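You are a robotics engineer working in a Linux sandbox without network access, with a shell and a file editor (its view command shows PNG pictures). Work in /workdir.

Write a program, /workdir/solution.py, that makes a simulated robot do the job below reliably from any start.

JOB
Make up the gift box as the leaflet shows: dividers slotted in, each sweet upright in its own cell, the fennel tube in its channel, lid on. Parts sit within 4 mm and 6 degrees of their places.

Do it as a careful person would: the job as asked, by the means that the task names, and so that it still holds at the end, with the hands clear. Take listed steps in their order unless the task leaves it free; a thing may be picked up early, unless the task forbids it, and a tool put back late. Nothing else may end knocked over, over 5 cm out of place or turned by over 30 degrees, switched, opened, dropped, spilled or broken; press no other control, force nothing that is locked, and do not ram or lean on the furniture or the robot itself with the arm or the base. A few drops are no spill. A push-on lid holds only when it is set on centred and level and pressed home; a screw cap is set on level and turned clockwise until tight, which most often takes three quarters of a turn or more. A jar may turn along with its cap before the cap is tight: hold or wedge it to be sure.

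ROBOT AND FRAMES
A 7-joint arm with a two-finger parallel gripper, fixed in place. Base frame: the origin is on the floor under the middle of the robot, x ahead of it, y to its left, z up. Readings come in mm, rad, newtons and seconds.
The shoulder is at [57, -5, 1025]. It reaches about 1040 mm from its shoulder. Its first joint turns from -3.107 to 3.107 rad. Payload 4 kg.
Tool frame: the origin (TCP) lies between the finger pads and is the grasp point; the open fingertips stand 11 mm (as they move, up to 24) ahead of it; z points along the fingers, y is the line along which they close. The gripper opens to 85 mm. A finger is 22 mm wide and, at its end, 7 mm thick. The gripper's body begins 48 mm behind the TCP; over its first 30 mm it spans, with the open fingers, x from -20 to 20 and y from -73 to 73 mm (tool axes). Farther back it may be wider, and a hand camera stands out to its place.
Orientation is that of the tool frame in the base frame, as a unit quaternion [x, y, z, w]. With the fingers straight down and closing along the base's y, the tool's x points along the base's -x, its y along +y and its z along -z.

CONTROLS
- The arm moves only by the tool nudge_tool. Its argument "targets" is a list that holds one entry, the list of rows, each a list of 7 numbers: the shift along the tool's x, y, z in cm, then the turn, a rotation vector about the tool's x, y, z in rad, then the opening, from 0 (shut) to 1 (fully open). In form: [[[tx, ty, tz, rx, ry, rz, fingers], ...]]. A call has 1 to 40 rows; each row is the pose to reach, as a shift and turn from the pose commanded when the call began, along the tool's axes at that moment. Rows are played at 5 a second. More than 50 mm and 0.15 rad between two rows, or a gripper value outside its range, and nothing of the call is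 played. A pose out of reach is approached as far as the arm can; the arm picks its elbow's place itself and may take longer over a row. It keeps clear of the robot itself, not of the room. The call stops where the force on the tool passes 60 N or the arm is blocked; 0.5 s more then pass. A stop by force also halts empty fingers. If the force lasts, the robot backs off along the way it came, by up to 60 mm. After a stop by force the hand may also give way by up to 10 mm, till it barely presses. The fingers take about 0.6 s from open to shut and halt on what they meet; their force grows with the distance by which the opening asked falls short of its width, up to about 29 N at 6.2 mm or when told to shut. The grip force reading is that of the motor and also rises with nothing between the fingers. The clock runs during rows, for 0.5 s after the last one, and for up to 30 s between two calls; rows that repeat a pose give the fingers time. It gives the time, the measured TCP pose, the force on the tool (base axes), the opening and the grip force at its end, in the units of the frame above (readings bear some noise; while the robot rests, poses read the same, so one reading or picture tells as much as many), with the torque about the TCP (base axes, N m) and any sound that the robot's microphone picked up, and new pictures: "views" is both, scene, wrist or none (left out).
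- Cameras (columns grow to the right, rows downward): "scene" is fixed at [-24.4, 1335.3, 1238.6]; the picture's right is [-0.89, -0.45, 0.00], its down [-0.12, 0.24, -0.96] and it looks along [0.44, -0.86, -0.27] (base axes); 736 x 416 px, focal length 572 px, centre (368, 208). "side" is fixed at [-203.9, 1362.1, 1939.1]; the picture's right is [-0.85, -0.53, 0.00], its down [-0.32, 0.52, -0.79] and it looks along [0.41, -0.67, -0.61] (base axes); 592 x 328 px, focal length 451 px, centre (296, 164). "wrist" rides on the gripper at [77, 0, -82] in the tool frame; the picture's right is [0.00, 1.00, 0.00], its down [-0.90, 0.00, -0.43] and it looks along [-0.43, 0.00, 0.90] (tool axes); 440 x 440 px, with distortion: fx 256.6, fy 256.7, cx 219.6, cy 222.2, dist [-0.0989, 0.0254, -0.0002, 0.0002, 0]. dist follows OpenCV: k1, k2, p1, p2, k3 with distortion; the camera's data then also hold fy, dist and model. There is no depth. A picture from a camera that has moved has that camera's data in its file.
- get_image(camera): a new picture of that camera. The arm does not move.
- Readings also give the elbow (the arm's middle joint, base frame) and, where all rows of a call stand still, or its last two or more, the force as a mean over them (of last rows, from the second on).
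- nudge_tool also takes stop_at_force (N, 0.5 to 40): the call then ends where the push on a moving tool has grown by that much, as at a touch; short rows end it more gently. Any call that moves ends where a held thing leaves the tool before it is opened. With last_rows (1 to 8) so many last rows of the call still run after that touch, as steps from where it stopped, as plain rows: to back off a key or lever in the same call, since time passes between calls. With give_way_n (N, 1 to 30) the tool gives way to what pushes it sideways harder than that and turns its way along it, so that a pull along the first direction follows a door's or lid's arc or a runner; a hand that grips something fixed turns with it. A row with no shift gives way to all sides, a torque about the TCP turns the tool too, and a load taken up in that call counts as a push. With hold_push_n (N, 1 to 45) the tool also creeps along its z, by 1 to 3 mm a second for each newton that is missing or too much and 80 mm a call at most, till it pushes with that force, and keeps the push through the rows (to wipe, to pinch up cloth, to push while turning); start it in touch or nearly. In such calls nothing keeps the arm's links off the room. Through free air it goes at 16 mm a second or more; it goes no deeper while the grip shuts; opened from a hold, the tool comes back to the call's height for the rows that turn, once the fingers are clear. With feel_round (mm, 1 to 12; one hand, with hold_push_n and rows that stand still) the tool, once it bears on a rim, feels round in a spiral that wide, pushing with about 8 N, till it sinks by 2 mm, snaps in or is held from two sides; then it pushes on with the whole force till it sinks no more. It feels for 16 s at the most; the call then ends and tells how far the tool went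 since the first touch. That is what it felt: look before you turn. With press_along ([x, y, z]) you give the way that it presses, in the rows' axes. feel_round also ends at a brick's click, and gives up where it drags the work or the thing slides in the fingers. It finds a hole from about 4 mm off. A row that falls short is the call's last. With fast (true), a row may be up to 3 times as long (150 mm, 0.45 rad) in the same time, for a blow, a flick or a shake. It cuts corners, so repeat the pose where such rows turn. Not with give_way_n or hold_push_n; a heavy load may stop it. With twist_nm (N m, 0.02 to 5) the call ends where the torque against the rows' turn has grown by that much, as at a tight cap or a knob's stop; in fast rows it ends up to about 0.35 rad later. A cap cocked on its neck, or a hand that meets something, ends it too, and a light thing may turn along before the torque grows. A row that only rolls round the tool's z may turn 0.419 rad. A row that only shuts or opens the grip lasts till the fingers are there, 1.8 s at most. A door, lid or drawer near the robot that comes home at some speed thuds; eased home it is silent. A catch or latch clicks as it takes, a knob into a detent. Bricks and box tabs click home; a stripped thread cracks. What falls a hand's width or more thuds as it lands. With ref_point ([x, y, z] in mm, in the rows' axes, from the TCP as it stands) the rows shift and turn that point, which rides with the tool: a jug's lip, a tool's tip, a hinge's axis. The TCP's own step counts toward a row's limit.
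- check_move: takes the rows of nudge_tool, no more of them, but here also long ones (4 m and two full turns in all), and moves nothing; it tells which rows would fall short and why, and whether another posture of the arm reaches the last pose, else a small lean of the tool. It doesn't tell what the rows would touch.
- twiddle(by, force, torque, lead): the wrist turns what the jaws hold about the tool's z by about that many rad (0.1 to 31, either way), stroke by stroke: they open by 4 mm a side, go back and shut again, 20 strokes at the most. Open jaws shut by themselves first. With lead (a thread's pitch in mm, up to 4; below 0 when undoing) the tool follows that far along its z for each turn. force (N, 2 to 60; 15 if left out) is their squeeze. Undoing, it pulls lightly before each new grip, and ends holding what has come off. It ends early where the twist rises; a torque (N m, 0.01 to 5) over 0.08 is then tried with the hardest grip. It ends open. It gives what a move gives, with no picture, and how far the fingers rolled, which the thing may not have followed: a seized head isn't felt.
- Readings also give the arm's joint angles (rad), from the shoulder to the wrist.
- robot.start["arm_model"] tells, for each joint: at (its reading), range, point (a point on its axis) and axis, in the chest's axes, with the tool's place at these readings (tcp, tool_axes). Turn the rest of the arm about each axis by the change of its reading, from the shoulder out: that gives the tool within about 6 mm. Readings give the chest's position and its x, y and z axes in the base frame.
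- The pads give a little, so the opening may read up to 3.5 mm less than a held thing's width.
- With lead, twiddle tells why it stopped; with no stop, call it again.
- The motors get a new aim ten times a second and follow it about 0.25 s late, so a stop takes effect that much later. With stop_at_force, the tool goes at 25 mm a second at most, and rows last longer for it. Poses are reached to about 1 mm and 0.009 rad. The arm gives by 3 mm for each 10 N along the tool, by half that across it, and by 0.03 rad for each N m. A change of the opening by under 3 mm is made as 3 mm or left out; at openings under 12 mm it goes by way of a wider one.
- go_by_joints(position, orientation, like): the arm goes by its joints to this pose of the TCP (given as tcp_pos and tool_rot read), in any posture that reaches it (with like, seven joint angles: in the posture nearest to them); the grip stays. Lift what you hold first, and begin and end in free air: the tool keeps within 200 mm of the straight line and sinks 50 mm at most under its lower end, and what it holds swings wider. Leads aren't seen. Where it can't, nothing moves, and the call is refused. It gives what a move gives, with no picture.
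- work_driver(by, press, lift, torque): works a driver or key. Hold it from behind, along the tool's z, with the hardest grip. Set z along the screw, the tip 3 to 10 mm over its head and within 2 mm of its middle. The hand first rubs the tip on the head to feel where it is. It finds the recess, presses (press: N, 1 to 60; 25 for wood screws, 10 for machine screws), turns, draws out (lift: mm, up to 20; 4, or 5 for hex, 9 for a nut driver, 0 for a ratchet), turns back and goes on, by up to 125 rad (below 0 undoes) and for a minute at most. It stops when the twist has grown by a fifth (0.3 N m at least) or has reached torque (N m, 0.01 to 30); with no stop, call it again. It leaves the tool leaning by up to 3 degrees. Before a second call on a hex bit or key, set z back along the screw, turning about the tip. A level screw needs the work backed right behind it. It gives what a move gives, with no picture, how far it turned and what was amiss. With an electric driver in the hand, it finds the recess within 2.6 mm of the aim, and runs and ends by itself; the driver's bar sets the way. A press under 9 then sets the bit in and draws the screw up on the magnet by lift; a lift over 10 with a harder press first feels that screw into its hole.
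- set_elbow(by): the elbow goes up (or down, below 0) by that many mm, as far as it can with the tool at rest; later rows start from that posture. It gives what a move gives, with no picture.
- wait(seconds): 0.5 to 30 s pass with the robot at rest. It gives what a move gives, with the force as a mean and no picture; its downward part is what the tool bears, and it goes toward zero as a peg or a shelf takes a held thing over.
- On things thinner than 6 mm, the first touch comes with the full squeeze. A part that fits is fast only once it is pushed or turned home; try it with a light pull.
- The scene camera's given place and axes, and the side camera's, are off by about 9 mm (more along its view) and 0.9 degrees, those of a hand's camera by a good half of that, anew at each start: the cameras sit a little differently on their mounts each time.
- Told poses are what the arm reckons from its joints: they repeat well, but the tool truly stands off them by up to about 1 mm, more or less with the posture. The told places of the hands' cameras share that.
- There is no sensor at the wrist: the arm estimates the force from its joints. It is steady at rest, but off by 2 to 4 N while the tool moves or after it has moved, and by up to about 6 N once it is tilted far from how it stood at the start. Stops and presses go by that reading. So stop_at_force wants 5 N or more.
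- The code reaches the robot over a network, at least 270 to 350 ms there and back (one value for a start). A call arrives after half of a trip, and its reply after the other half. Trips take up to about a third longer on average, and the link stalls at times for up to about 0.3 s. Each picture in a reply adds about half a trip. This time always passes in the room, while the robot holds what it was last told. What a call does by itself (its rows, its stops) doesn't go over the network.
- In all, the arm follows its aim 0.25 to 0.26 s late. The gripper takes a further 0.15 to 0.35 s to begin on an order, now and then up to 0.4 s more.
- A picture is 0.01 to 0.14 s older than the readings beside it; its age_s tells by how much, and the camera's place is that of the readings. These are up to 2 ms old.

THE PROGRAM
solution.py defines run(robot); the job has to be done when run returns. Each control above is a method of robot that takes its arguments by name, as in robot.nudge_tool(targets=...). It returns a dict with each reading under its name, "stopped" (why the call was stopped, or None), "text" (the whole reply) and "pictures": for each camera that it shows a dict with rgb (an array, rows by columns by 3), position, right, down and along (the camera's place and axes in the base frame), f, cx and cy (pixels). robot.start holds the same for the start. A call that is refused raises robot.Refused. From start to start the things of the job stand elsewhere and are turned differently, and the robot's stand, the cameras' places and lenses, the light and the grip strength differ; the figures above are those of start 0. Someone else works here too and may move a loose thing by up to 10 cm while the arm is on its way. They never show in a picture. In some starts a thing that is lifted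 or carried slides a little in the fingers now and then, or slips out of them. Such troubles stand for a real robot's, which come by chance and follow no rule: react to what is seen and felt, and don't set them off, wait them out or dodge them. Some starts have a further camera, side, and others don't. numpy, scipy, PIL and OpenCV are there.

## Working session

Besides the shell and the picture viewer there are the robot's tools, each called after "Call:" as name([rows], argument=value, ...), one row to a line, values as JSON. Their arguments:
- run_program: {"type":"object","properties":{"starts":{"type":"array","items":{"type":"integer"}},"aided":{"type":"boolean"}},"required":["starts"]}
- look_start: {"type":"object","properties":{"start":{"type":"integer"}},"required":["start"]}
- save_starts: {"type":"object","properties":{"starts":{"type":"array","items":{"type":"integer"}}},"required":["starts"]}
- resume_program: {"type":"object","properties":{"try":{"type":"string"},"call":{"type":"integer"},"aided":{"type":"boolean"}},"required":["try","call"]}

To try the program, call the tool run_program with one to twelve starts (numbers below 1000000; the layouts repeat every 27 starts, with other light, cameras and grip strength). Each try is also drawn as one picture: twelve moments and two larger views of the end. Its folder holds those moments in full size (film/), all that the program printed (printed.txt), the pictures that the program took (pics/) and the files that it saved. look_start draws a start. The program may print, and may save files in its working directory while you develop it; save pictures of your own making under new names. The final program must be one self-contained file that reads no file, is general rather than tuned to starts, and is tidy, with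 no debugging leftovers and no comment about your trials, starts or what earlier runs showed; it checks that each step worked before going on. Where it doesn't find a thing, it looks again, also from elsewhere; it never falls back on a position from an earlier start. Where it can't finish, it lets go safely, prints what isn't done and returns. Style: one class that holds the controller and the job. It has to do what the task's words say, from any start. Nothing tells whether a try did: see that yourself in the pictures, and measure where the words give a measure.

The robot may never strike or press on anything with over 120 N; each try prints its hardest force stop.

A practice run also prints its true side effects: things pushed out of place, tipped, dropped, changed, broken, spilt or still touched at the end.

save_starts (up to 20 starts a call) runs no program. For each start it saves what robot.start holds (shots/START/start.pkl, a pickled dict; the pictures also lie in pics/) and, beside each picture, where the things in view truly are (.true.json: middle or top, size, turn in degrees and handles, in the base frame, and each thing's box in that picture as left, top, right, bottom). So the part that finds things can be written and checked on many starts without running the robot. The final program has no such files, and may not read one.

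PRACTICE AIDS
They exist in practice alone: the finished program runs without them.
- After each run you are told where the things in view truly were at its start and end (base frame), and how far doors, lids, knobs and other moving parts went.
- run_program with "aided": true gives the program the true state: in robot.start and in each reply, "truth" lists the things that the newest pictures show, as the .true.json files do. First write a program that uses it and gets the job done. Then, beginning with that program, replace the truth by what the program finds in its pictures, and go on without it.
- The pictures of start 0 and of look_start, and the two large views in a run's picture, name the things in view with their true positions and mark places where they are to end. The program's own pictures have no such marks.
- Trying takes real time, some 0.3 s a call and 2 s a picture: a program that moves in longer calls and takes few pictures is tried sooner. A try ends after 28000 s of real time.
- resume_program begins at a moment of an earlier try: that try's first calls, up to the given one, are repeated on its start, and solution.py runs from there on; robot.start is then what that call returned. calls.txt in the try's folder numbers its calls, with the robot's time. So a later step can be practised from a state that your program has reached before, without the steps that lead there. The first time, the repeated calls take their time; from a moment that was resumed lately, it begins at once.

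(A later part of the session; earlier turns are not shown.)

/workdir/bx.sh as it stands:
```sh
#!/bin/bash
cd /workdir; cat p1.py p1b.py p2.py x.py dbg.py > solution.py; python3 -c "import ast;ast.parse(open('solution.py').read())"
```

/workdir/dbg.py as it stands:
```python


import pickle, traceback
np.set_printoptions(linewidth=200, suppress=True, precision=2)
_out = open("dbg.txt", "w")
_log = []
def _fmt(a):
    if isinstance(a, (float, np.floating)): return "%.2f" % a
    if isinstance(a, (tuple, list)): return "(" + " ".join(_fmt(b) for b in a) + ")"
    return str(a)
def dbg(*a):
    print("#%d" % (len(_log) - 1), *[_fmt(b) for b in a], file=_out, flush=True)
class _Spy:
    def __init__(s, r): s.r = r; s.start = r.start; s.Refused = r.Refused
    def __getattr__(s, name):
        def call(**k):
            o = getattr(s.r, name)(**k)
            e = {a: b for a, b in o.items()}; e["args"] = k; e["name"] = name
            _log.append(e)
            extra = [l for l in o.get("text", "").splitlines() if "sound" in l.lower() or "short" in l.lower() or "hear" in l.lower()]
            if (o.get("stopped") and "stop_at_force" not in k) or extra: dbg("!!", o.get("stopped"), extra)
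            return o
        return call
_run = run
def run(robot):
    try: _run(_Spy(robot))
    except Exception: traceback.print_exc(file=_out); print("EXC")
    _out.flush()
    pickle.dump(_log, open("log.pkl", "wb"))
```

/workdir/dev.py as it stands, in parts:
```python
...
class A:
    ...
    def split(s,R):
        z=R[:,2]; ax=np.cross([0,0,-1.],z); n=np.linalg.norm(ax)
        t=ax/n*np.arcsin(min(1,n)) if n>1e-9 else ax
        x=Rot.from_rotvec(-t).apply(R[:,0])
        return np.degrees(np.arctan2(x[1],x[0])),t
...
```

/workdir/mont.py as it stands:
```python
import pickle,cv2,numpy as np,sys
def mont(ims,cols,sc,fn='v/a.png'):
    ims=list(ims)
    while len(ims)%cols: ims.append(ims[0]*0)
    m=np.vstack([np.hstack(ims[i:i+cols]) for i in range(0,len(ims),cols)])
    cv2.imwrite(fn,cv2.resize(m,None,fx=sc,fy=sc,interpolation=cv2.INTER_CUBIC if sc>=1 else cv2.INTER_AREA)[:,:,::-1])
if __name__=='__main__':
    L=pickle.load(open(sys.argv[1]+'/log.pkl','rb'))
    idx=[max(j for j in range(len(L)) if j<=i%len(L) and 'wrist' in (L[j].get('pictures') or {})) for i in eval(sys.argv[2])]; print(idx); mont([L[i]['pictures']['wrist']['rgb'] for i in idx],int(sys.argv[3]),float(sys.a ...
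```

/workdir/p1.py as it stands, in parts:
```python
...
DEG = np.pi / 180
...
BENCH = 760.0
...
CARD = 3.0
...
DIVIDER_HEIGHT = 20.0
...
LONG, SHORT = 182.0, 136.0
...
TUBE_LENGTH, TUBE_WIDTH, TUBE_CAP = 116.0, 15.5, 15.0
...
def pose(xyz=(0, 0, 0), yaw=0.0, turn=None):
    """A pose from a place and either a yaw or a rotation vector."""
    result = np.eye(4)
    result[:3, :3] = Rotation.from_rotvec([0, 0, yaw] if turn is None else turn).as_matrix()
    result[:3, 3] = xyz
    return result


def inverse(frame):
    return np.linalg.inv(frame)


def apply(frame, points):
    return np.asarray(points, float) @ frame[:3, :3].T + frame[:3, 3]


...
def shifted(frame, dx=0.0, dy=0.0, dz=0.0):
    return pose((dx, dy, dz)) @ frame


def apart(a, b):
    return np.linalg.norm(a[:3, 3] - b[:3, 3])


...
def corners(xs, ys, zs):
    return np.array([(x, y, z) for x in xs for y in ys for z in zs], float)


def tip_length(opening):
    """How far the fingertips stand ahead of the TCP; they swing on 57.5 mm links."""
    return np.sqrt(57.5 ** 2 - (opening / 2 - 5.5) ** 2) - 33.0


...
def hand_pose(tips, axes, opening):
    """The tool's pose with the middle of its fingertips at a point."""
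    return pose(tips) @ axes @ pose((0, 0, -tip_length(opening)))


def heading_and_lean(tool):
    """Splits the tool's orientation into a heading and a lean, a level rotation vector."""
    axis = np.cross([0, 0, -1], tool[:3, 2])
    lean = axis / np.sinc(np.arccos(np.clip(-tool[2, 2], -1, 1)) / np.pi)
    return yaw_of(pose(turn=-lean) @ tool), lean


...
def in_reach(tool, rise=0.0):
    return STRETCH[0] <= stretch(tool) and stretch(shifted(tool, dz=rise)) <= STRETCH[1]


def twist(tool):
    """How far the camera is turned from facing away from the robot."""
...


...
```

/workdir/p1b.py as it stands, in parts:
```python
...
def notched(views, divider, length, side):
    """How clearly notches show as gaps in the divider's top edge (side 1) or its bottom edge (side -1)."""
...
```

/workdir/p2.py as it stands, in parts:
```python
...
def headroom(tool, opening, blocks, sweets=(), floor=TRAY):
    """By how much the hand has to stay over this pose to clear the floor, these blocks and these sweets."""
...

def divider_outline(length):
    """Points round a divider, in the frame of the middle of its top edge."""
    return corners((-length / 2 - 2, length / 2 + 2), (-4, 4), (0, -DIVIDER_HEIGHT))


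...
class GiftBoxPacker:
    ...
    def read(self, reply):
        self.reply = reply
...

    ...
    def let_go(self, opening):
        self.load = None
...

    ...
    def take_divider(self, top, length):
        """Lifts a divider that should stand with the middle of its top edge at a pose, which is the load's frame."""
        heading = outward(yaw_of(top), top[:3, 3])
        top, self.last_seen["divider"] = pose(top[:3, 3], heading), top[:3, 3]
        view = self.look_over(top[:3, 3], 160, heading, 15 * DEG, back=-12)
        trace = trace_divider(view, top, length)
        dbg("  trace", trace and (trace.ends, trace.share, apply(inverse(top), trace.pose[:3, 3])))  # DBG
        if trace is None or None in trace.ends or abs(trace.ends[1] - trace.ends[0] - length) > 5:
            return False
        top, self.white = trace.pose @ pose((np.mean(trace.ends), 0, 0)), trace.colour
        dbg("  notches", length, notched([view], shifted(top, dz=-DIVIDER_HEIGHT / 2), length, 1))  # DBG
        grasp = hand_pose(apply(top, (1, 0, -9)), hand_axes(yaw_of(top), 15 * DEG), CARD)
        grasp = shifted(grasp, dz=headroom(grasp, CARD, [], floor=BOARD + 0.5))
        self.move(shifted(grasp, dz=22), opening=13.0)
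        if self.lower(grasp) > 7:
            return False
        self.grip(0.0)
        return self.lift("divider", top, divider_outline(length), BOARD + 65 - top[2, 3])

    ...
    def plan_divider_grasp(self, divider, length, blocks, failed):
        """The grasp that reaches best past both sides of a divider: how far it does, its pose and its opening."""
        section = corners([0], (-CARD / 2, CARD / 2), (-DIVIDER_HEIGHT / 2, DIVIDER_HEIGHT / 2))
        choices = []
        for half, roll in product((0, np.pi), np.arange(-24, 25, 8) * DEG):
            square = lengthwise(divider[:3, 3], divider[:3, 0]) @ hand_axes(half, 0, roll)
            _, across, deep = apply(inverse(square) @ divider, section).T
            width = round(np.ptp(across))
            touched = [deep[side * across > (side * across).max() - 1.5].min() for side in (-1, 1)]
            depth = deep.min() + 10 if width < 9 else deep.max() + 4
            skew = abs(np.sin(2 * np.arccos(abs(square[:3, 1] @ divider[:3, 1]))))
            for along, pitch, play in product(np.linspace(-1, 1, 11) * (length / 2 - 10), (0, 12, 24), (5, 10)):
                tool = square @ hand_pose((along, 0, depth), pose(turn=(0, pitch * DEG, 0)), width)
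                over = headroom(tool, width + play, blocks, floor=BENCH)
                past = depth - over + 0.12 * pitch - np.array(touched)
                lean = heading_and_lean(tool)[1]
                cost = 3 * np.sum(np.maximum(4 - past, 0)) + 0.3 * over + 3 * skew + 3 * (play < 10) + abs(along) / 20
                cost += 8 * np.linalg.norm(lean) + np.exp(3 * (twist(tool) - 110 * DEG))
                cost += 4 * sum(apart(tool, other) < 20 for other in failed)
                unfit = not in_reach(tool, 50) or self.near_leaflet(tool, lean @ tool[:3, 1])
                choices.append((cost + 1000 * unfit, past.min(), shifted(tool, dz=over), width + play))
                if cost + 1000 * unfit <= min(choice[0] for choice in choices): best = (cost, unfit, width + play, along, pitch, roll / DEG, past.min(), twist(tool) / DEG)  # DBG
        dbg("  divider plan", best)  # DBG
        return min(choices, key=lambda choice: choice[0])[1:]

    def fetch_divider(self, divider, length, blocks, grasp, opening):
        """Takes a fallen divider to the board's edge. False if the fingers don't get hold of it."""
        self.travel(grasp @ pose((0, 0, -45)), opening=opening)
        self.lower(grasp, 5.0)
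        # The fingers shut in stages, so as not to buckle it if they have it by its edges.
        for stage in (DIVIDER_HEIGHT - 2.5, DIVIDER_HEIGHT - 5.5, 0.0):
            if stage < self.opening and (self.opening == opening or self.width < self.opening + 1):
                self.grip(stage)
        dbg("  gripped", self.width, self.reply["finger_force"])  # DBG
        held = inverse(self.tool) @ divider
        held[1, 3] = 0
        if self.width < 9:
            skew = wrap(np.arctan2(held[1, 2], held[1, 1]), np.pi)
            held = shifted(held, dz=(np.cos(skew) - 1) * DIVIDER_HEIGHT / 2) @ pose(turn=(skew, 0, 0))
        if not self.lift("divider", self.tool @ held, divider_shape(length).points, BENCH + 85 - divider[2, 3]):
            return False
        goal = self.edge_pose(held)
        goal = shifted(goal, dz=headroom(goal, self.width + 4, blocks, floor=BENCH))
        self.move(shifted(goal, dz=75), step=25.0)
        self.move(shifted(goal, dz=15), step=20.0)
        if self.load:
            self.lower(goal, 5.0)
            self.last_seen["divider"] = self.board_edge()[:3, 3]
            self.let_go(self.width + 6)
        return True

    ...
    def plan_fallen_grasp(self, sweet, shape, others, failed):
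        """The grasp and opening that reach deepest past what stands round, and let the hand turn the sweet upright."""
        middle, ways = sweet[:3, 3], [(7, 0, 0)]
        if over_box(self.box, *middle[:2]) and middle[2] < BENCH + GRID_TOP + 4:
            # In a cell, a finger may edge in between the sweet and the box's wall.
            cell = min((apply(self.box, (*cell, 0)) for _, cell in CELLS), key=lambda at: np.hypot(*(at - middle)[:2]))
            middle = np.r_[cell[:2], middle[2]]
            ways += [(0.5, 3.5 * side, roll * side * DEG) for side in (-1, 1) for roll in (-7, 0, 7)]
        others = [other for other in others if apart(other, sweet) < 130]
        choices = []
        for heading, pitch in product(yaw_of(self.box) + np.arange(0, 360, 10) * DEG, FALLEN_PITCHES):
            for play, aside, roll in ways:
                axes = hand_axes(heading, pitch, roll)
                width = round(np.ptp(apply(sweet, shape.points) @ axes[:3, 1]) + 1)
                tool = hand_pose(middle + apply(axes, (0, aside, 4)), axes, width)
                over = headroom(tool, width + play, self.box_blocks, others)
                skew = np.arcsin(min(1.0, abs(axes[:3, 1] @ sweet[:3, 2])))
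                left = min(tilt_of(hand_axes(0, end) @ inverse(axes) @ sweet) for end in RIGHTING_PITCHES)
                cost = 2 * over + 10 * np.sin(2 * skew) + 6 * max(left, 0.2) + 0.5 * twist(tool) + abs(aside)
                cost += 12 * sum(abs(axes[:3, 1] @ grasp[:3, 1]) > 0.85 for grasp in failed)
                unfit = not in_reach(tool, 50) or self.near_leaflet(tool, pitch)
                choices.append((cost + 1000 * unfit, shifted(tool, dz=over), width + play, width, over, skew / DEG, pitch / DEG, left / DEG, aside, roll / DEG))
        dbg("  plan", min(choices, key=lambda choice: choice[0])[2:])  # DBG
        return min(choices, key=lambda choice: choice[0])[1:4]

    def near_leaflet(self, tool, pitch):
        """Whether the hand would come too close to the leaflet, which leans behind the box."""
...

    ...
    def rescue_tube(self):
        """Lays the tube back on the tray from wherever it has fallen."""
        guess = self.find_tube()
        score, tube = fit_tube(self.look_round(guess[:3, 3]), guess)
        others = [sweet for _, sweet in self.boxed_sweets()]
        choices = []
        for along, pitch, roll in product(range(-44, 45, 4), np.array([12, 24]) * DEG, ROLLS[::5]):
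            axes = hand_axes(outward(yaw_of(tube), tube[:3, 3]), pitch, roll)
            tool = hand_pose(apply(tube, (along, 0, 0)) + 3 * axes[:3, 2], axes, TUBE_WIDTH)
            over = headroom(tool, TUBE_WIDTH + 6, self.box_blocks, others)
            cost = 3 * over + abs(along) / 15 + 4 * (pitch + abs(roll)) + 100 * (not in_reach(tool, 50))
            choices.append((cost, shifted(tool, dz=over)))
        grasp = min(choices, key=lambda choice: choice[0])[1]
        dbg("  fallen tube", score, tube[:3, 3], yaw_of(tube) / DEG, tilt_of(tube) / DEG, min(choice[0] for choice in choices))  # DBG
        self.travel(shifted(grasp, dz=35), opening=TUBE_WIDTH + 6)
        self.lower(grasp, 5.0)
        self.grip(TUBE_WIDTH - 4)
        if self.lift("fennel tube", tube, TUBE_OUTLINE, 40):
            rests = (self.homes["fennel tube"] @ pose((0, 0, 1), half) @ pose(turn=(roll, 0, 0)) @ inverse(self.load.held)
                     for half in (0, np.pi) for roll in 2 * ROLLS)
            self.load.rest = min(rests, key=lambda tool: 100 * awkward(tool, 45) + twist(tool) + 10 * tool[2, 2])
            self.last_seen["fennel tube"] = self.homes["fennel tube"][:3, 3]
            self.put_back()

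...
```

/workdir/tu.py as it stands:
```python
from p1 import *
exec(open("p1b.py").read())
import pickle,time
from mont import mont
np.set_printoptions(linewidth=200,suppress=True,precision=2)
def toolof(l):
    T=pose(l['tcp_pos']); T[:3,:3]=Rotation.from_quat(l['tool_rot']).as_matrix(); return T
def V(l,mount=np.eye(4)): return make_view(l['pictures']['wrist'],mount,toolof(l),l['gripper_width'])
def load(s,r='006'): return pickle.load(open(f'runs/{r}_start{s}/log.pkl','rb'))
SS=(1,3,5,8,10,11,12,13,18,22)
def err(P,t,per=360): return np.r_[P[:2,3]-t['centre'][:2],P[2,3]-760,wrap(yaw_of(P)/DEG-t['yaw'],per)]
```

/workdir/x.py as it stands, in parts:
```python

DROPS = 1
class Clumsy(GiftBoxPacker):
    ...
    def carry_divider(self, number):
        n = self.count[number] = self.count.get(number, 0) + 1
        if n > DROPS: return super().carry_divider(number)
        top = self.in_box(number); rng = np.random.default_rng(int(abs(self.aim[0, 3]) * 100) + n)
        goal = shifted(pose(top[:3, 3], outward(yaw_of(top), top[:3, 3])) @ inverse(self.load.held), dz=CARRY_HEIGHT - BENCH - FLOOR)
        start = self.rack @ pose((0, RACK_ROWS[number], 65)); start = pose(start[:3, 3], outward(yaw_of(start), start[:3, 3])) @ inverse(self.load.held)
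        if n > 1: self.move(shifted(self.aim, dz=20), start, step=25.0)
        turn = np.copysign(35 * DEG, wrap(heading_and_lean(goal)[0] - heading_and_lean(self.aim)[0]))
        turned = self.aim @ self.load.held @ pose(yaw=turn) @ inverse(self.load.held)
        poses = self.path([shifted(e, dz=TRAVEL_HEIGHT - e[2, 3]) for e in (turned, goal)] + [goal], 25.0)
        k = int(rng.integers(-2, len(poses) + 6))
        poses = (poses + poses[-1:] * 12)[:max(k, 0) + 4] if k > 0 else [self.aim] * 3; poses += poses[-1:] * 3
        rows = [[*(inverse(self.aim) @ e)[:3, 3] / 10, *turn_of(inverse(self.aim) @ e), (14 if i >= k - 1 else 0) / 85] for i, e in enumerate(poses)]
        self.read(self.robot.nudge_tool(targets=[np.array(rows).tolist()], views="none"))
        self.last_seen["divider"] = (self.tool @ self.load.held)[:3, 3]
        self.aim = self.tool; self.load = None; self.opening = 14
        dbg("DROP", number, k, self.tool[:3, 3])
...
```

```bash
cd /workdir && sed -n '/#67 DROP/,$p' runs/030_start19/dbg.txt | cut -c1-260 | head -30; python3 - <<'EOF'
from tu import *
L=pickle.load(open('runs/030_start19/log.pkl','rb'))
for i in range(74,92):
    l=L[i]; R=Rotation.from_quat(l['tool_rot']).as_matrix()
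    print(i,np.round(l['tcp_pos']),R[:,2].round(2),R[:,0].round(2),l['gripper_width'],l['ft_force'],len(l['args']['targets'][0]),(l['stopped'] or '')[:60])
EOF
```

```text
#67 DROP 2 11 [630.4  66.8 869.6]
#68   box ([631.37  66.82 759.94] 100.46 102)
#69 RESCUE divider 2 [ 0.26 -1.42  0.  ]
#70   box ([631.13  66.84 759.98] 100.49 100)
#71 find divider 1.22 [605.87 175.73] 16.00
#74   fallen divider 0.20 [606.03 164.32 795.48] [25.12 21.11  0.71] (0.02 0.12)
#74   truth (((606.00 165.00 795.00) 25.00 22))
#74   divider plan (27.48 False 21 11.60 0 24.00 5.25 167.42)
#76   lower 0.35 (0.80 0.60 2.40) 
#79   gripped 6.70 29.20
#81 !! stopped in row 10: the held thing left the tool; the commanded pose is now the measured one ()
#84   lower 26.69 (-0.80 -3.00 3.80) stopped in row 2: the force on the tool changed by
#87 !! None (heard: thud, thud, thud)
#87 RESCUE divider 2 [2.34 0.04 0.  ]
#88   box None
#89 find box 0.33 [571.  209.4] 0.00
#93 find box 0.63 [569.85 330.  ] 0.00
#98 find box 0.66 [568.11 291.22] 0.00
#103 find box 0.66 [567.55 290.8 ] 0.00
#108 find box 0.63 [569.78 330.11] 0.00
Traceback (most recent call last):
  File "solution.py", line 2020, in run
    try: _run(_Spy(robot))
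         ~~~~^^^^^^^^^^^^^
  File "solution.py", line 1994, in run
    p.slot_dividers()
    ~~~~~~~~~~~~~~~^^
  File "solution.py", line 1924, in slot_dividers
    self.achieve(self.slot_divider, self.divider_is_in, number)
    ~~~~~~~~~~~~^^^^^^^^^^^^^^^^^^^^^^^^^^^^^^^^^^^^^^^^^^^^^^^
74 [512. 243. 891.] [ 0.33  0.09 -0.94] [0.9  0.26 0.34] 85.2 [0.4, -1.1, -0.4] 4 
75 [604. 188. 847.] [-0.13 -0.51 -0.85] [-0.84 -0.4   0.36] 20.9 [0.8, -0.1, 2.2] 29 
76 [598. 166. 809.] [-0.13 -0.51 -0.85] [-0.84 -0.4   0.36] 20.9 [0.8, 0.6, 2.4] 16 
77 [597. 165. 809.] [-0.13 -0.51 -0.85] [-0.84 -0.4   0.36] 18.0 [1.4, 0.2, 3.2] 4 
78 [597. 165. 809.] [-0.13 -0.51 -0.85] [-0.84 -0.4   0.36] 14.9 [1.4, 0.2, 3.2] 4 
79 [597. 166. 810.] [-0.13 -0.51 -0.85] [-0.84 -0.4   0.36] 6.7 [1.1, 1.2, 4.3] 4 
80 [598. 165. 858.] [-0.13 -0.51 -0.85] [-0.84 -0.4   0.36] 6.5 [1.0, 0.1, -0.3] 6 
81 [557. 197. 860.] [-0.09 -0.37 -0.92] [ 0.17 -0.92  0.35] 5.5 [1.5, 0.0, 1.0] 35 stopped in row 10: the held thing left the tool; the command
82 [456. 275. 861.] [ 0.  0. -1.] [-0.01  1.    0.  ] 6.0 [0.6, -1.3, -1.2] 27 
83 [459. 274. 811.] [ 0.    0.01 -1.  ] [-0.01  1.    0.01] 5.5 [0.6, -7.0, 21.3] 4 
84 [458. 274. 812.] [ 0.    0.01 -1.  ] [-0.01  1.    0.01] 5.5 [-0.8, -3.0, 3.8] 9 stopped in row 2: the force on the tool changed by as much a
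85 [457. 274. 812.] [ 0. -0. -1.] [-0.01  1.   -0.  ] 11.5 [-0.4, -0.4, 2.2] 4 
86 [458. 274. 846.] [ 0. -0. -1.] [-0.01  1.   -0.  ] 11.5 [0.1, -0.8, 0.0] 4 
87 [464. 237. 856.] [ 0.29  0.17 -0.94] [0.82 0.47 0.33] 85.2 [-1.1, -2.3, -0.5] 15 
88 [562.  54. 892.] [ 0.33  0.06 -0.94] [0.93 0.17 0.34] 85.2 [-0.5, -1.3, 0.4] 8 
89 [547.  62. 947.] [ 0.34  0.04 -0.94] [0.93 0.11 0.34] 85.2 [1.2, -1.7, -0.7] 4 
90 [ 504.  172. 1043.] [ 0.42 -0.   -0.91] [ 0.91 -0.    0.42] 85.2 [-1.4, -1.6, -0.4] 6 
91 [ 505. -109. 1043.] [ 0.42 -0.   -0.91] [ 0.91 -0.01  0.42] 85.2 [0.3, -1.6, -0.8] 9 
```

View /workdir/runs/030_start19/film.png

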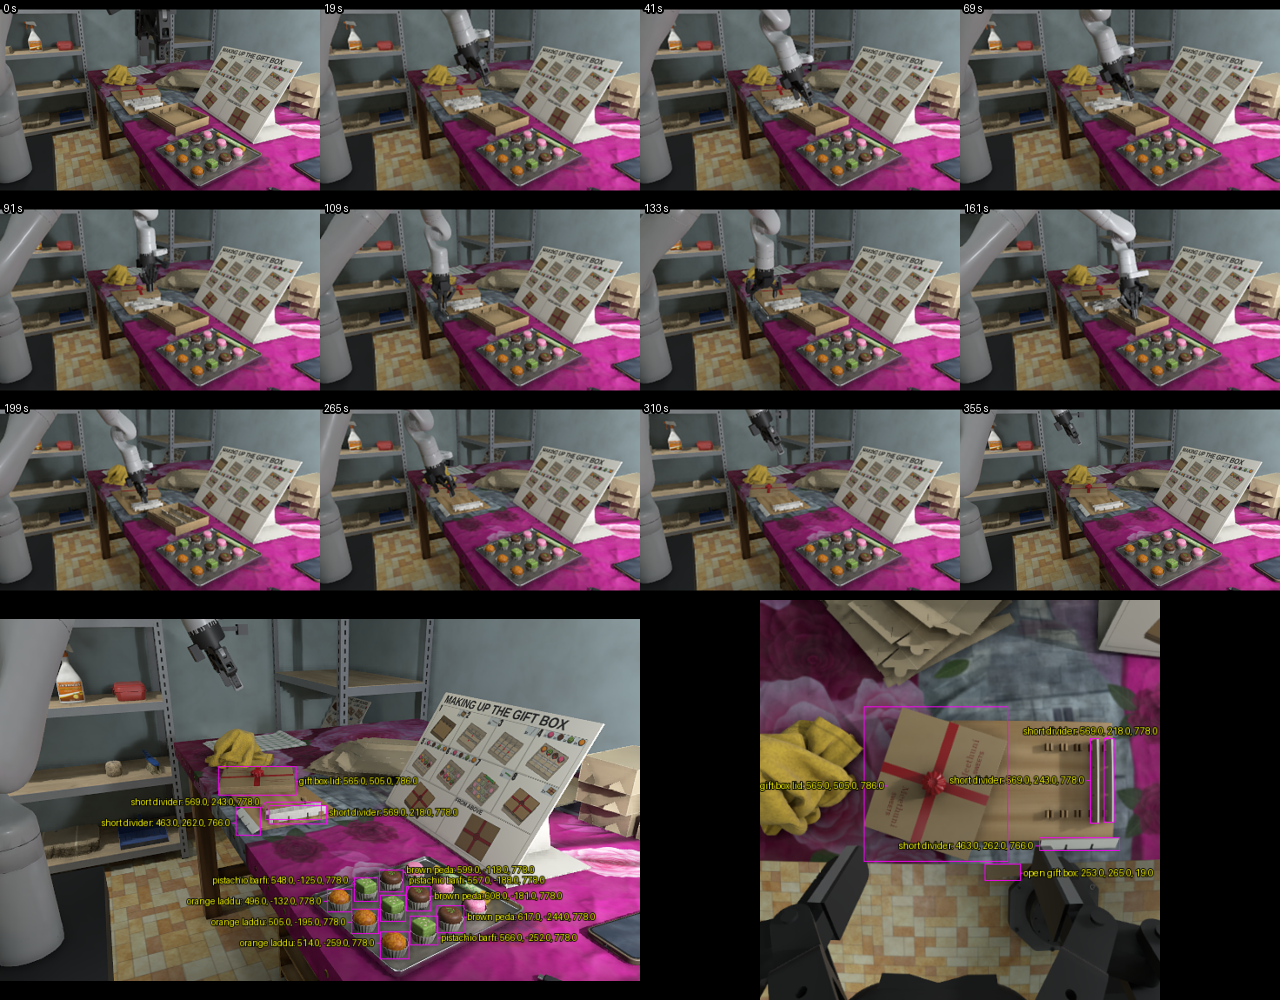

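```bash
cd /workdir && python3 - <<'EOF'
s=open('p2.py').read()
s=s.replace('''def divider_outline(length):''','''def room_to_grip(tool, wide, narrow, *surroundings, **options):
    """The headroom that lets the fingers shut from one opening to another and catch nothing else."""
    return max(headroom(tool, opening, *surroundings, **options) for opening in (wide, (wide + narrow) / 2, narrow))


def divider_outline(length):''')
s=s.replace('''            for along, pitch, play in product(np.linspace(-1, 1, 11) * (length / 2 - 10), (0, 12, 24), (5, 10)):
                tool = square @ hand_pose((along, 0, depth), pose(turn=(0, pitch * DEG, 0)), width)
                over = headroom(tool, width + play, blocks, floor=BENCH)
                past = depth - over + 0.12 * pitch - np.array(touched)
                lean = heading_and_lean(tool)[1]
                cost = 3 * np.sum(np.maximum(4 - past, 0)) + 0.3 * over + 3 * skew + 3 * (play < 10) + abs(along) / 20
                cost += 8 * np.linalg.norm(lean) + np.exp(3 * (twist(tool) - 110 * DEG))
                cost += 4 * sum(apart(tool, other) < 20 for other in failed)
                unfit = not in_reach(tool, 50) or self.near_leaflet(tool, lean @ tool[:3, 1])
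                choices.append((cost + 1000 * unfit, past.min(), shifted(tool, dz=over), width + play))
                if cost + 1000 * unfit <= min(choice[0] for choice in choices): best = (cost, unfit, width + play, along, pitch, roll / DEG, past.min(), twist(tool) / DEG)  # DBG
        dbg("  divider plan", best)  # DBG
        return min(choices, key=lambda choice: choice[0])[1:]
''','''            for along, pitch, play in product(np.linspace(-1, 1, 11) * (length / 2 - 10), range(-12, 37, 12), (5, 10)):
                tool = square @ hand_pose((along, 0, depth), pose(turn=(0, pitch * DEG, 0)), width)
                lean = heading_and_lean(tool)[1]
                if not in_reach(tool, 50) or self.near_leaflet(tool, lean @ tool[:3, 1]) or twist(tool) > 135 * DEG:
                    continue
                over = room_to_grip(tool, width + play, 0, blocks, floor=BENCH)
                past = depth - over + 0.12 * abs(pitch) - np.array(touched)
                cost = 3 * np.sum(np.maximum(4 - past, 0)) + 0.3 * over + 3 * skew + 3 * (play < 10) + abs(along) / 20
                cost += 8 * np.linalg.norm(lean) + abs(pitch) / 12 + np.exp(3 * (twist(tool) - 110 * DEG))
                cost += 4 * sum(apart(tool, other) < 20 for other in failed)
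                choices.append((cost, past.min(), shifted(tool, dz=over), width + play))
                if cost <= min(choice[0] for choice in choices): best = (cost, 0, width + play, along, pitch, roll / DEG, past.min(), twist(tool) / DEG)  # DBG
        if not choices:
            raise RuntimeError("a divider has fallen out of reach")
        dbg("  divider plan", best)  # DBG
        return min(choices, key=lambda choice: choice[0])[1:]
''')
s=s.replace('''        held = inverse(self.tool) @ divider
        held[1, 3] = 0
        if self.width < 9:
''','''        if self.opening == 0 and self.width > CARD + 1:
            self.let_go(opening)
            return False
        held = inverse(self.tool) @ divider
        held[1, 3] = 0
        if self.opening == 0:
''')
s=s.replace("over = headroom(tool, width + play, self.box_blocks, others)","over = room_to_grip(tool, width + play, width - 6, self.box_blocks, others)")
s=s.replace("over = headroom(tool, TUBE_WIDTH + 6, self.box_blocks, others)","over = room_to_grip(tool, TUBE_WIDTH + 6, TUBE_WIDTH - 4, self.box_blocks, others)")
s=s.replace('''        dbg("  notches", length, notched([view], shifted(top, dz=-DIVIDER_HEIGHT / 2), length, 1))  # DBG
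''','''        dbg("  notches", length, notched([view], shifted(top, dz=-DIVIDER_HEIGHT / 2), length, 1))  # DBG
        if (notched([view], shifted(top, dz=-DIVIDER_HEIGHT / 2), length, 1) > 0.12) != (length == LONG):
            return False
''')
open('p2.py','w').write(s)
s=open('x.py').read()
s=s.replace("        if n > 1: self.move","        self.move").replace("DROPS = 1","DROPS = 2")
s=s.replace("k = int(rng.integers(-2, len(poses) + 6))","k = int(rng.integers(-3, len(poses) + 2))")
open('x.py','w').write(s)
EOF
./bx.sh
```

```text
(no output)
```

Call:
run_program(starts=[19,1,12], aided=true)

```text
start 19: the program ran to its end; ended at 1565 s after 526 calls; force stops 0; side effects: none; picture: runs/031_start19/film.png
truly, at the start (base frame, mm): open gift box middle [630.0, 67.0, 777.0], turned 100.0 degrees; long divider middle [570.0, 320.0, 778.0], turned 0.0 degrees; long divider middle [570.0, 295.0, 778.0], turned 0.0 degrees; short divider middle [570.0, 270.0, 778.0], turned 0.0 degrees; short divider middle [570.0, 245.0, 778.0], turned 0.0 degrees; short divider middle [570.0, 220.0, 778.0], turned 0.0 degrees; gift box lid middle [608.0, 448.0, 786.0], turned -13.0 degrees; orange laddu middle [496.0, -132.0, 778.0], turned -82.0 degrees; orange laddu middle [505.0, -195.0, 778.0], turned -82.0 degrees; orange laddu middle [514.0, -259.0, 778.0], turned -82.0 degrees; pistachio barfi middle [548.0, -125.0, 778.0], turned -82.0 degrees; pistachio barfi middle [557.0, -188.0, 778.0], turned -82.0 degrees; pistachio barfi middle [566.0, -252.0, 778.0], turned -82.0 degrees; brown peda middle [599.0, -118.0, 778.0], turned -82.0 degrees; brown peda middle [608.0, -181.0, 778.0], turned -82.0 degrees; brown peda middle [617.0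, -244.0, 778.0], turned -82.0 degrees
truly, at the end (base frame, mm): open gift box middle [631.0, 67.0, 777.0], turned 100.0 degrees; long divider middle [619.0, 65.0, 774.0], turned -79.0 degrees; long divider middle [665.0, 73.0, 774.0], turned 100.0 degrees; short divider middle [446.0, 259.0, 761.0], turned -87.0 degrees; short divider middle [649.0, 24.0, 787.0], turned 10.0 degrees; short divider middle [466.0, 257.0, 761.0], turned 93.0 degrees; gift box lid middle [616.0, 447.0, 786.0], turned -9.0 degrees; orange laddu middle [496.0, -132.0, 778.0], turned -82.0 degrees; orange laddu middle [505.0, -195.0, 778.0], turned -82.0 degrees; orange laddu middle [514.0, -259.0, 778.0], turned -82.0 degrees; pistachio barfi middle [548.0, -125.0, 778.0], turned -82.0 degrees; pistachio barfi middle [557.0, -188.0, 778.0], turned -82.0 degrees; pistachio barfi middle [566.0, -252.0, 778.0], turned -82.0 degrees; brown peda middle [599.0, -118.0, 778.0], turned -82.0 degrees; brown peda middle [608.0, -181.0, 778.0], turned -82.0 degrees; brown peda middle [617.0, -244.0, 778.0], turned -82.0 degrees
EXC

start 1: the program ran to its end; ended at 1241 s after 438 calls; force stops 0; side effects: none; picture: runs/031_start1/film.png
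truly, at the start (base frame, mm): open gift box middle [656.0, 86.0, 777.0], turned 83.0 degrees; long divider middle [641.0, 357.0, 778.0], turned -11.0 degrees; long divider middle [636.0, 332.0, 778.0], turned -11.0 degrees; short divider middle [631.0, 308.0, 778.0], turned -11.0 degrees; short divider middle [626.0, 283.0, 778.0], turned -11.0 degrees; short divider middle [621.0, 259.0, 778.0], turned -11.0 degrees; gift box lid middle [640.0, 524.0, 785.0], turned -9.0 degrees; orange laddu middle [543.0, -126.0, 778.0], turned -80.0 degrees; orange laddu middle [553.0, -189.0, 778.0], turned -80.0 degrees; orange laddu middle [564.0, -252.0, 778.0], turned -80.0 degrees; pistachio barfi middle [594.0, -117.0, 778.0], turned -80.0 degrees; pistachio barfi middle [604.0, -180.0, 778.0], turned -80.0 degrees; pistachio barfi middle [615.0, -243.0, 778.0], turned -80.0 degrees; brown peda middle [645.0, -108.0, 778.0], turned -80.0 degrees; brown peda middle [656.0, -172.0, 778.0], turned -80.0 degrees; brown peda middle [666.0, -235.0, 778.0], turned -80.0 degrees
truly, at the end (base frame, mm): open gift box middle [656.0, 86.0, 777.0], turned 83.0 degrees; long divider middle [508.0, 334.0, 761.0], turned 75.0 degrees; long divider middle [636.0, 332.0, 778.0], turned -11.0 degrees; short divider middle [631.0, 308.0, 778.0], turned -11.0 degrees; short divider middle [626.0, 283.0, 778.0], turned -11.0 degrees; short divider middle [621.0, 259.0, 778.0], turned -11.0 degrees; gift box lid middle [640.0, 524.0, 785.0], turned -9.0 degrees; orange laddu middle [543.0, -126.0, 778.0], turned -80.0 degrees; orange laddu middle [553.0, -189.0, 778.0], turned -80.0 degrees; orange laddu middle [564.0, -252.0, 778.0], turned -80.0 degrees; pistachio barfi middle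 [594.0, -117.0, 778.0], turned -80.0 degrees; pistachio barfi middle [604.0, -180.0, 778.0], turned -80.0 degrees; pistachio barfi middle [615.0, -243.0, 778.0], turned -80.0 degrees; brown peda middle [645.0, -108.0, 778.0], turned -80.0 degrees; brown peda middle [656.0, -172.0, 778.0], turned -80.0 degrees; brown peda middle [666.0, -235.0, 778.0], turned -80.0 degrees
EXC

start 12: the program ran to its end; ended at 1424 s after 500 calls; force stops 0; side effects: none; picture: runs/031_start12/film.png
truly, at the start (base frame, mm): open gift box middle [676.0, 106.0, 777.0], turned -85.0 degrees; long divider middle [693.0, 359.0, 778.0], turned -4.0 degrees; long divider middle [691.0, 334.0, 778.0], turned -4.0 degrees; short divider middle [690.0, 309.0, 778.0], turned -4.0 degrees; short divider middle [688.0, 284.0, 778.0], turned -4.0 degrees; short divider middle [686.0, 259.0, 778.0], turned -4.0 degrees; gift box lid middle [708.0, 491.0, 786.0], turned 4.0 degrees; orange laddu middle [594.0, -98.0, 778.0], turned -88.0 degrees; orange laddu middle [596.0, -162.0, 778.0], turned -88.0 degrees; orange laddu middle [598.0, -226.0, 778.0], turned -88.0 degrees; pistachio barfi middle [646.0, -96.0, 778.0], turned -88.0 degrees; pistachio barfi middle [648.0, -160.0, 778.0], turned -88.0 degrees; pistachio barfi middle [650.0, -224.0, 778.0], turned -88.0 degrees; brown peda middle [698.0, -95.0, 778.0], turned -88.0 degrees; brown peda middle [700.0, -159.0, 778.0], turned -88.0 degrees; brown peda middle [702.0, -223.0, 778.0], turned -88.0 degrees
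truly, at the end (base frame, mm): open gift box middle [676.0, 106.0, 777.0], turned -85.0 degrees; long divider middle [688.0, 107.0, 774.0], turned 95.0 degrees; long divider middle [642.0, 104.0, 774.0], turned 94.0 degrees; short divider middle [558.0, 315.0, 761.0], turned 88.0 degrees; short divider middle [661.0, 151.0, 774.0], turned 5.0 degrees; short divider middle [580.0, 314.0, 761.0], turned -92.0 degrees; gift box lid middle [711.0, 494.0, 786.0], turned 6.0 degrees; orange laddu middle [594.0, -98.0, 778.0], turned -88.0 degrees; orange laddu middle [596.0, -162.0, 778.0], turned -88.0 degrees; orange laddu middle [598.0, -226.0, 778.0], turned -88.0 degrees; pistachio barfi middle [646.0, -96.0, 778.0], turned -88.0 degrees; pistachio barfi middle [648.0, -160.0, 778.0], turned -88.0 degrees; pistachio barfi middle [650.0, -224.0, 778.0], turned -88.0 degrees; brown peda middle [698.0, -95.0, 778.0], turned -88.0 degrees; brown peda middle [700.0, -159.0, 778.0], turned -88.0 degrees; brown peda middle [702.0, -223.0, 778.0], turned -88.0 degrees
EXC
```

```bash
cd /workdir && python3 dv.py 031_start19 031_start1 031_start12 | cut -c1-150 | sed 's/ n1[38][26]:[-0-9.]*//g' | head -110
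```

```text
031_start19
 T+
#18 DROP 0 -3
   #25 fit 0.19 [571 319 778] ypr 0 0 2 err [1 0 0] t0 plan 0.22 14 0 0 0 9.91 w2.40
   #40 fit 0.20 [458 261 770] ypr 90 -0 -4 err [ 2 -1  0] t0 T+
#47 DROP 0 -3
   #54 fit 0.19 [571 319 779] ypr 0 0 3 err [1 0 1] t0 plan 0.33 14 0 0 0 9.85 w2.40
   #69 fit 0.21 [458 262 770] ypr 91 -0 -9 err [ 2 -1  0] t0 T+ T+
#91 DROP 1 8
   #98 fit 0.98 [605 245 789] ypr 134 -0 90 err [1 0 0] t90 plan 4.32 30 -81 0 0 7 w19.90
   #113 fit 1.17 [467 264 765] ypr 90 0 67 err [ 1 -1 -2] t55 PUSH T+
#125 DROP 1 10
   #132 fit 0.20 [615 204 802] ypr 127 3 51 err [2 0 0] t3 plan 5.33 27 -32 0 0 5.82 w2.40
   #149 fit 0.20 [465 261 770] ypr 91 0 -5 err [1 0 0] t0 T+ T+
#171 DROP 2 2
   #178 fit 0.51 [584 265 774] ypr 15 1 54 err [ 2 -1 -2] t43 plan 41.1 24 23 -12 -8 -5.1 T+
#185 DROP 2 18
   #192 fit 0.06 [586 217 781] ypr 2 -1 -1 err [  4 -47   5] t48 plan 17.9 13 -23 0 0 1.62 w0 LOST
   #202 fit 0.65 [584 262 774] ypr 15 1 60 err [ 2 -2 -2] t48 plan 11.8 29 -11 0 0 1.68 w2.40
   #219 fit 0.20 [471 255 769] ypr 93 0 -3 err [ 1  0 -1] t0 T+
#226 DROP 3 11
   #233 fit 1.16 [625 124 784] ypr 21 0 -89 err [ 1  0 -1] t90 plan 3.31 30 11 12 0 8.44 w19.90
   #248 fit 1.19 [480 257 765] ypr 93 -1 -114 err [ 1  0 -2] t125 plan 29.5 30 58 0 -16 -0.9 T+
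#255 DROP 3 7
   #262 fit 1.24 [603 210 773] ypr 35 -9 98 err [2 1 0] t97 plan 6.26 30 58 -12 8 4.61 w19.90
   #277 fit 1.16 [487 254 770] ypr 93 -0 92 err [ 1  0 -1] t101 PUSH T+
   #290 fit 1.26 [498 254 768] ypr 94 -0 88 err [ 1  0 -1] t90 plan 12.1 30 -58 24 0 3.45 w0 LOST
   #302 fit 1.15 [499 254 768] ypr 94 1 89 err [ 1  0 -1] t90 plan 14.7 30 -58 24 0 3.84 w22.30
   #317 fit 0.76 [464 259 761] ypr 93 -1 90 err [1 0 0] t90 plan 13.6 30 58 0 0 2.42 w0 LOST
   #329 fit 0.83 [464 259 762] ypr 93 0 93 err [1 0 1] t90 plan 10.3 30 0 0 0 2.14 w0 LOST
   #341 fit 0.78 [464 259 761] ypr 93 -0 93 err [1 0 0] t90 plan 18.2 30 23 0 0 0.99 plan 54.1 30 0 0 -16 -6.9 plan 17.6 30 0 0 0 0.90 SLIDE
   #361 fit 1.32 [456 259 761] ypr 93 -0 90 err [ 0 -1  0] t90 plan 15.4 30 58 0 0 2.18 w0 LOST
   #373 fit 1.27 [485 257 765] ypr 94 0 75 err [ 1  0 -1] t61 plan 36.6 30 -58 12 -16 -0.6 plan 47.2 30 0 0 0 -5.5 plan 28.5 30 -58 12 -8 -0.4 SLIDE
   #388 fit 1.26 [485 257 764] ypr 94 -0 72 err [ 1  0 -2] t62 PUSH T-
   #401 fit 1.32 [461 259 761] ypr 93 -0 90 err [1 0 0] t90 plan 15.5 30 0 0 0 1.66 w18.50 LOST
   #411 fit 1.12 [490 257 765] ypr 94 0 58 err [ 2 -1 -2] t51 plan 44.5 30 11 0 -8 -6.1 plan 51.5 29 0 0 0 -7.4 plan 28.3 30 0 0 -16 -2.3 SLIDE
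   #426 fit 1.05 [461 259 761] ypr 94 -0 90 err [1 0 0] t90 plan 16.2 30 0 0 0 1.56 w0 #432 !! stopped in row 3: the held thing left the tool; the com
   #439 fit 1.00 [480 257 762] ypr 94 0 87 err [-1  0  1] t90 plan 46.6 30 23 0 -16 -4.5 plan 60.3 30 0 0 0 -5.9 plan 13.5 25 0 0 0 1.96 SLIDE
   #461 fit 0.64 [475 257 762] ypr 94 -0 92 err [1 0 1] t90 plan 47.1 30 0 0 -16 -5.6 plan 57.5 30 0 0 -8 -6.3 plan 10.6 30 0 0 0 2.13 SLIDE
   #482 fit 0.57 [468 257 762] ypr 93 0 94 err [0 0 1] t90 plan 8.45 30 -23 0 0 2.40 w0 #488 !! stopped in row 3: the held thing left the tool; the co
   #495 fit 0.58 [472 257 762] ypr 93 -1 93 err [1 0 1] t90 plan 37.9 30 11 0 -8 -3.2 plan 47.0 30 34 0 -16 -5.4 plan 6.68 30 46 0 0 3.09 SLIDE
   #517 fit 0.67 [446 259 761] ypr 93 -0 90 err [1 0 0] t90 plan 13.5 30 0 0 0 1.99 w0 #523 !! stopped in row 3: the held thing left the tool; the com
031_start1
 T+
#18 DROP 0 11
   #25 fit 0.22 [640 217 800] ypr 53 3 126 err [-2 -6 -3] t3 plan 6.71 28 48 0 0 3.93 w2.40
   #42 fit 1.28 [515 333 761] ypr 77 -0 -89 err [1 0 0] t90 plan 22.2 30 -81 0 0 1.15 w15.70
   #58 fit 1.29 [516 332 760] ypr 77 -1 -89 err [ 1 -1 -1] t90 plan 30.8 30 -81 0 0 -0.1 T-
   #66 fit 1.26 [516 333 760] ypr 77 -0 -89 err [ 1  0 -1] t90 plan 25.6 30 -81 0 0 0.51 w0 #72 !! stopped in row 3: the held thing left the tool; the
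   #79 fit 1.29 [519 332 761] ypr 77 0 -89 err [1 0 0] t90 plan 25 30 -81 0 0 1.38 w15.70
   #95 fit 1.26 [520 331 760] ypr 77 0 -91 err [ 1  0 -1] t90 plan 22.1 30 -81 0 0 1.17 w0 #101 !! stopped in row 3: the held thing left the tool; the
   #108 fit 1.25 [522 331 760] ypr 77 -0 -94 err [ 1  0 -1] t90 plan 32.4 30 -81 0 0 -0.2 plan 28.4 30 -81 0 0 -0.2 plan 23.6 25 0 0 0 0.33 SLIDE
   #127 fit 1.28 [515 333 760] ypr 77 -0 -90 err [ 1  0 -1] t90 plan 30.6 30 -81 0 0 -0.1 plan 30.6 30 -81 0 0 -0.1 plan 22.9 30 0 0 0 0.45 SLIDE
   #144 fit 1.24 [508 334 760] ypr 76 1 -88 err [ 1  0 -1] t90 plan 19.0 30 -81 0 0 1.54 w0 #150 !! stopped in row 3: the held thing left the tool; th
   #157 fit 1.24 [509 334 760] ypr 77 -0 -90 err [ 1  0 -1] t90 plan 21.9 30 0 0 0 0.61 w0 #163 !! stopped in row 3: the held thing left the tool; the
   #170 fit 1.28 [512 333 761] ypr 76 0 -92 err [1 0 0] t90 plan 17.5 30 -48 0 0 1.53 plan 17.6 30 -81 0 0 1.76 plan 17.2 30 0 0 0 1.18 SLIDE
   #190 fit 1.28 [520 331 760] ypr 77 -1 -90 err [ 0  0 -1] t90 plan 30.0 30 -81 0 0 -0.0 plan 30.0 30 -81 0 0 -0.0 plan 20.8 30 32 0 0 1.07 SLIDE
   #208 fit 1.25 [513 334 760] ypr 76 -1 -90 err [ 1  0 -1] t90 plan 27.5 25 -16 0 0 0.32 plan 31.3 30 -81 0 0 -0.2 plan 20.6 30 81 0 0 1.45 SLIDE
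   #226 fit 1.25 [506 336 760] ypr 76 0 -93 err [ 1  0 -1] t90 plan 24.8 30 0 0 0 -0.2 plan 26.4 30 -81 0 0 0.15 plan 24.8 30 0 0 0 -0.2 SLIDE
   #242 fit 1.25 [506 335 761] ypr 76 0 -90 err [1 0 0] t90 plan 17.2 30 0 0 0 1.37 w0 #248 !! stopped in row 3: the held thing left the tool; the com
   #255 fit 1.25 [506 335 760] ypr 76 -0 -88 err [ 1  0 -1] t90 plan 23 30 32 0 0 0.48 plan 29.0 30 -81 0 0 -0.0 plan 22.4 30 0 0 0 0.31 SLIDE
   #274 fit 1.24 [498 337 761] ypr 76 0 -89 err [1 0 0] t90 plan 18.4 30 0 0 0 1.12 w0 #280 !! stopped in row 3: the held thing left the tool; the com
   #287 fit 1.25 [498 338 760] ypr 76 0 -90 err [ 1  1 -1] t90 plan 20.3 30 -32 0 0 1.12 w0 #293 !! stopped in row 3: the held thing left the tool; th
   #300 fit 1.27 [499 337 761] ypr 76 1 -90 err [1 0 0] t90 plan 18.1 30 -81 0 0 1.91 plan 18.1 30 -81 0 0 1.91 plan 18.1 30 -81 0 0 1.91 SLIDE
   #320 fit 1.26 [507 335 761] ypr 76 -0 -91 err [1 0 0] t90 plan 16.4 30 0 0 0 1.37 w0 #326 !! stopped in row 3: the held thing left the tool; the co
   #333 fit 1.25 [508 335 760] ypr 76 -0 -90 err [ 1  1 -1] t90 plan 20.9 30 32 0 0 1.08 w0 #339 !! stopped in row 3: the held thing left the tool; th
   #346 fit 1.28 [510 334 760] ypr 76 0 -88 err [ 1  0 -1] t90 plan 23.0 30 -32 0 0 0.45 plan 25.5 30 -81 0 0 0.45 plan 21.4 30 0 0 0 0.45 SLIDE
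   #364 fit 1.29 [518 331 760] ypr 76 -0 -90 err [ 1  0 -1] t90 plan 25.6 30 -81 0 0 0.66 w0 #370 !! stopped in row 3: the held thing left the tool; t
   #377 fit 1.25 [520 331 761] ypr 76 -1 -92 err [1 0 0] t90 plan 29.3 30 -81 0 0 0.48 plan 25.3 30 -81 0 0 0.48 plan 14.8 30 16 0 0 1.63 SLIDE
   #397 fit 1.27 [513 333 761] ypr 75 -0 -90 err [1 0 0] t90 plan 19.2 30 -48 0 0 1.43 w0 #403 !! stopped in row 3: the held thing left the tool; the 
   #410 fit 1.26 [515 333 760] ypr 76 0 -91 err [ 1  0 -1] t90 plan 24.2 30 -81 0 0 0.83 w0 #416 !! stopped in row 3: the held thing left the tool; th
   #423 fit 1.27 [518 333 760] ypr 76 -0 -92 err [ 1  1 -1] t90 plan 31.7 30 -81 0 0 0.15 plan 27.7 30 -81 0 0 0.15 plan 21.7 30 0 0 0 0.47 SLIDE rais
031_start12
 T+
#18 DROP 0 3
   #25 fit 0.19 [691 362 778] ypr 12 -0 -1 err [-1  1  0] t0 plan 2.82 13 0 12 0 11.3 w2.30
   #40 fit 0.20 [575 314 770] ypr 87 -0 -4 err [0 0 0] t0 T+
#47 DROP 0 14
   #54 fit 0.18 [687 159 795] ypr 82 -14 -3 err [0 1 0] t14 plan 2.32 14 0 0 0 9.84 w2.30
   #69 fit 0.21 [573 312 771] ypr 86 1 -8 err [0 0 1] t0 T+ T+
#90 DROP 1 16 T+
#98 DROP 2 11
   #105 fit 1.06 [681 171 798] ypr 18 12 95 err [-1  0 -2] t103 plan 4.19 30 0 24 0 9.87 w20
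   #120 fit 1.24 [584 314 764] ypr 86 -0 69 err [ 0  1 -2] t60 PUSH T+
#132 DROP 2 3
   #139 fit 1.29 [685 322 776] ypr 16 1 -91 err [-1  0 -1] t90 plan 2.52 30 0 0 8 5.26 w20
   #154 fit 1.24 [588 313 764] ypr 87 0 67 err [ 0  0 -2] t58 PUSH T+ T+ T+
#197 DROP 3 1
   #204 fit 1.27 [581 314 762] ypr 88 0 -99 err [-1  0  1] t90 plan 106. 30 0 0 -24 -14. T-
   #212 fit 1.32 [582 314 761] ypr 87 -0 -98 err [0 0 0] t90 plan 51.3 30 0 0 -16 -4.8 plan 57.7 30 -58 24 -8 -3.5 plan 17.1 30 0 0 0 0.29 SLIDE
   #232 fit 1.30 [573 315 760] ypr 87 0 -93 err [ 0  1 -1] t90 plan 26.0 25 0 0 0 0 plan 56.1 30 -58 24 -8 -3.9 plan 22.3 30 0 0 0 0.11 SLIDE
   #249 fit 1.31 [570 315 760] ypr 87 0 -90 err [-1  0 -1] t90 plan 21.1 30 0 0 0 0.74 #252 !! stopped in row 2: the held thing left the tool; the com
   #263 fit 1.32 [574 315 761] ypr 88 -0 -93 err [0 0 0] t90 plan 22.4 25 23 0 0 0.86 w0 #269 !! stopped in row 3: the held thing left the tool; the c
   #276 fit 1.30 [574 315 761] ypr 88 1 -93 err [0 1 0] t90 plan 25.4 25 46 0 0 0.53 plan 55.2 30 -58 0 -16 -5.7 plan 15.8 30 -58 0 0 1.68 SLIDE
   #298 fit 1.30 [566 315 760] ypr 88 0 -92 err [ 0  0 -1] t90 plan 20.6 30 0 0 0 0.53 w0 LOST
   #310 fit 1.30 [555 342 760] ypr 88 -0 -89 err [ 0  1 -1] t90 plan 21.3 30 0 0 0 0.59 #313 !! stopped in row 4: the held thing left the tool; the co
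   #323 fit 1.29 [556 342 760] ypr 88 0 -93 err [ 0  0 -1] t90 plan 25.1 30 -46 0 0 0.16 plan 24.5 30 0 0 0 -0.1 plan 24.5 30 0 0 0 -0.1 SLIDE
   #342 fit 1.31 [563 342 761] ypr 88 1 -91 err [-1  1  0] t90 plan 11.8 30 -58 0 0 2.63 w19.70
   #358 fit 1.24 [591 314 765] ypr 88 -1 68 err [ 0  0 -1] t59 PUSH T+
#370 DROP 3 5
   #377 fit 1.27 [691 299 776] ypr 5 0 -91 err [-1  0 -1] t90 plan 0.13 30 0 0 0 7 w20
   #392 fit 1.14 [703 260 771] ypr 24 -6 96 err [ 0  1 -1] t102 plan 12.6 30 11 12 0 2 w20
   #407 fit 1.17 [590 313 767] ypr 88 0 83 err [-1  0  2] t65 plan 11.4 30 -58 24 -8 3.72 w15.70 LOST
   #418 fit 1.16 [590 313 767] ypr 87 0 85 err [-1  0  1] t63 plan 19.1 30 -58 24 -8 2.73 w0 LOST
   #430 fit 1.21 [583 316 764] ypr 91 1 87 err [-1  0  0] t90 plan 34.0 30 -46 0 -16 -2.4 plan 46.9 30 -58 12 -8 -3.0 plan 2.41 30 0 0 0 3.69 SLIDE
   #450 fit 1.17 [576 316 762] ypr 91 0 83 err [ 0  0 -1] t80 plan 11.3 30 34 0 0 1.62 #455 !! stopped in row 2: the held thing left the tool; the com
   #464 fit 1.30 [588 314 761] ypr 88 -0 86 err [-1  0  0] t90 plan 57.0 30 0 0 -16 -6.2 plan 66.4 30 -58 12 -8 -5.9 plan 21.7 25 0 0 0 0.51 SLIDE
   #482 fit 1.20 [587 315 761] ypr 88 -0 85 err [-1  1  0] t90 plan 50.3 30 0 0 -16 -5.0 plan 65.7 30 0 0 0 -7.0 plan 19.0 25 0 0 0 0.82 SLIDE raise R
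```

```bash
cd /workdir && cat > t21.py <<'EOF'
from tu import *
import sys,re
for d in sys.argv[1:]:
    L=pickle.load(open('runs/'+d+'/log.pkl','rb')); last=None; n=0
    for l in open('runs/'+d+'/dbg.txt'):
        if 'truth' in l: last=[float(x) for x in re.findall(r'-?\d+\.?\d*',l.split('truth')[1])]
        if 'gripped' in l and last and len(last)==5 and last[4]==90 and last[2]<765:
            i=int(l.split()[0][1:]); j=i
            while 'stop_at_force' not in L[j]['args']: j-=1
            o=[]
            for e in L[j:i+1]:
                T=pose(e['tcp_pos'],turn=Rotation.from_quat(e['tool_rot']).as_rotvec()); w=e['gripper_width']
                tips=apply(T,corners((-11,11),(-w/2,w/2),[tip_length(w)]))[:,2]-760
                o.append('w%.1f f%.0f z%.1f-%.1f F%.1f'%(w,e['finger_force'],tips.min(),tips.max(),e['ft_force'][2]))
            print(d[4:],i,' | '.join(o)); n+=1
            if n>5: break
EOF
python3 t21.py 031_start1 031_start12 031_start19 030_start6 028_start21
```

```text
start1 46 w29.6 f0 z1.5-1.6 F0.1 | w17.6 f0 z1.9-2.1 F1.9 | w15.7 f0 z2.3-2.4 F3.3
start6 27 w30.1 f0 z0.5-5.4 F0.0 | w19.9 f18 z0.2-5.1 F0.8
start21 66 w28.0 f0 z0.6-5.7 F-2.1 | w19.6 f18 z0.5-5.5 F-3.0
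```

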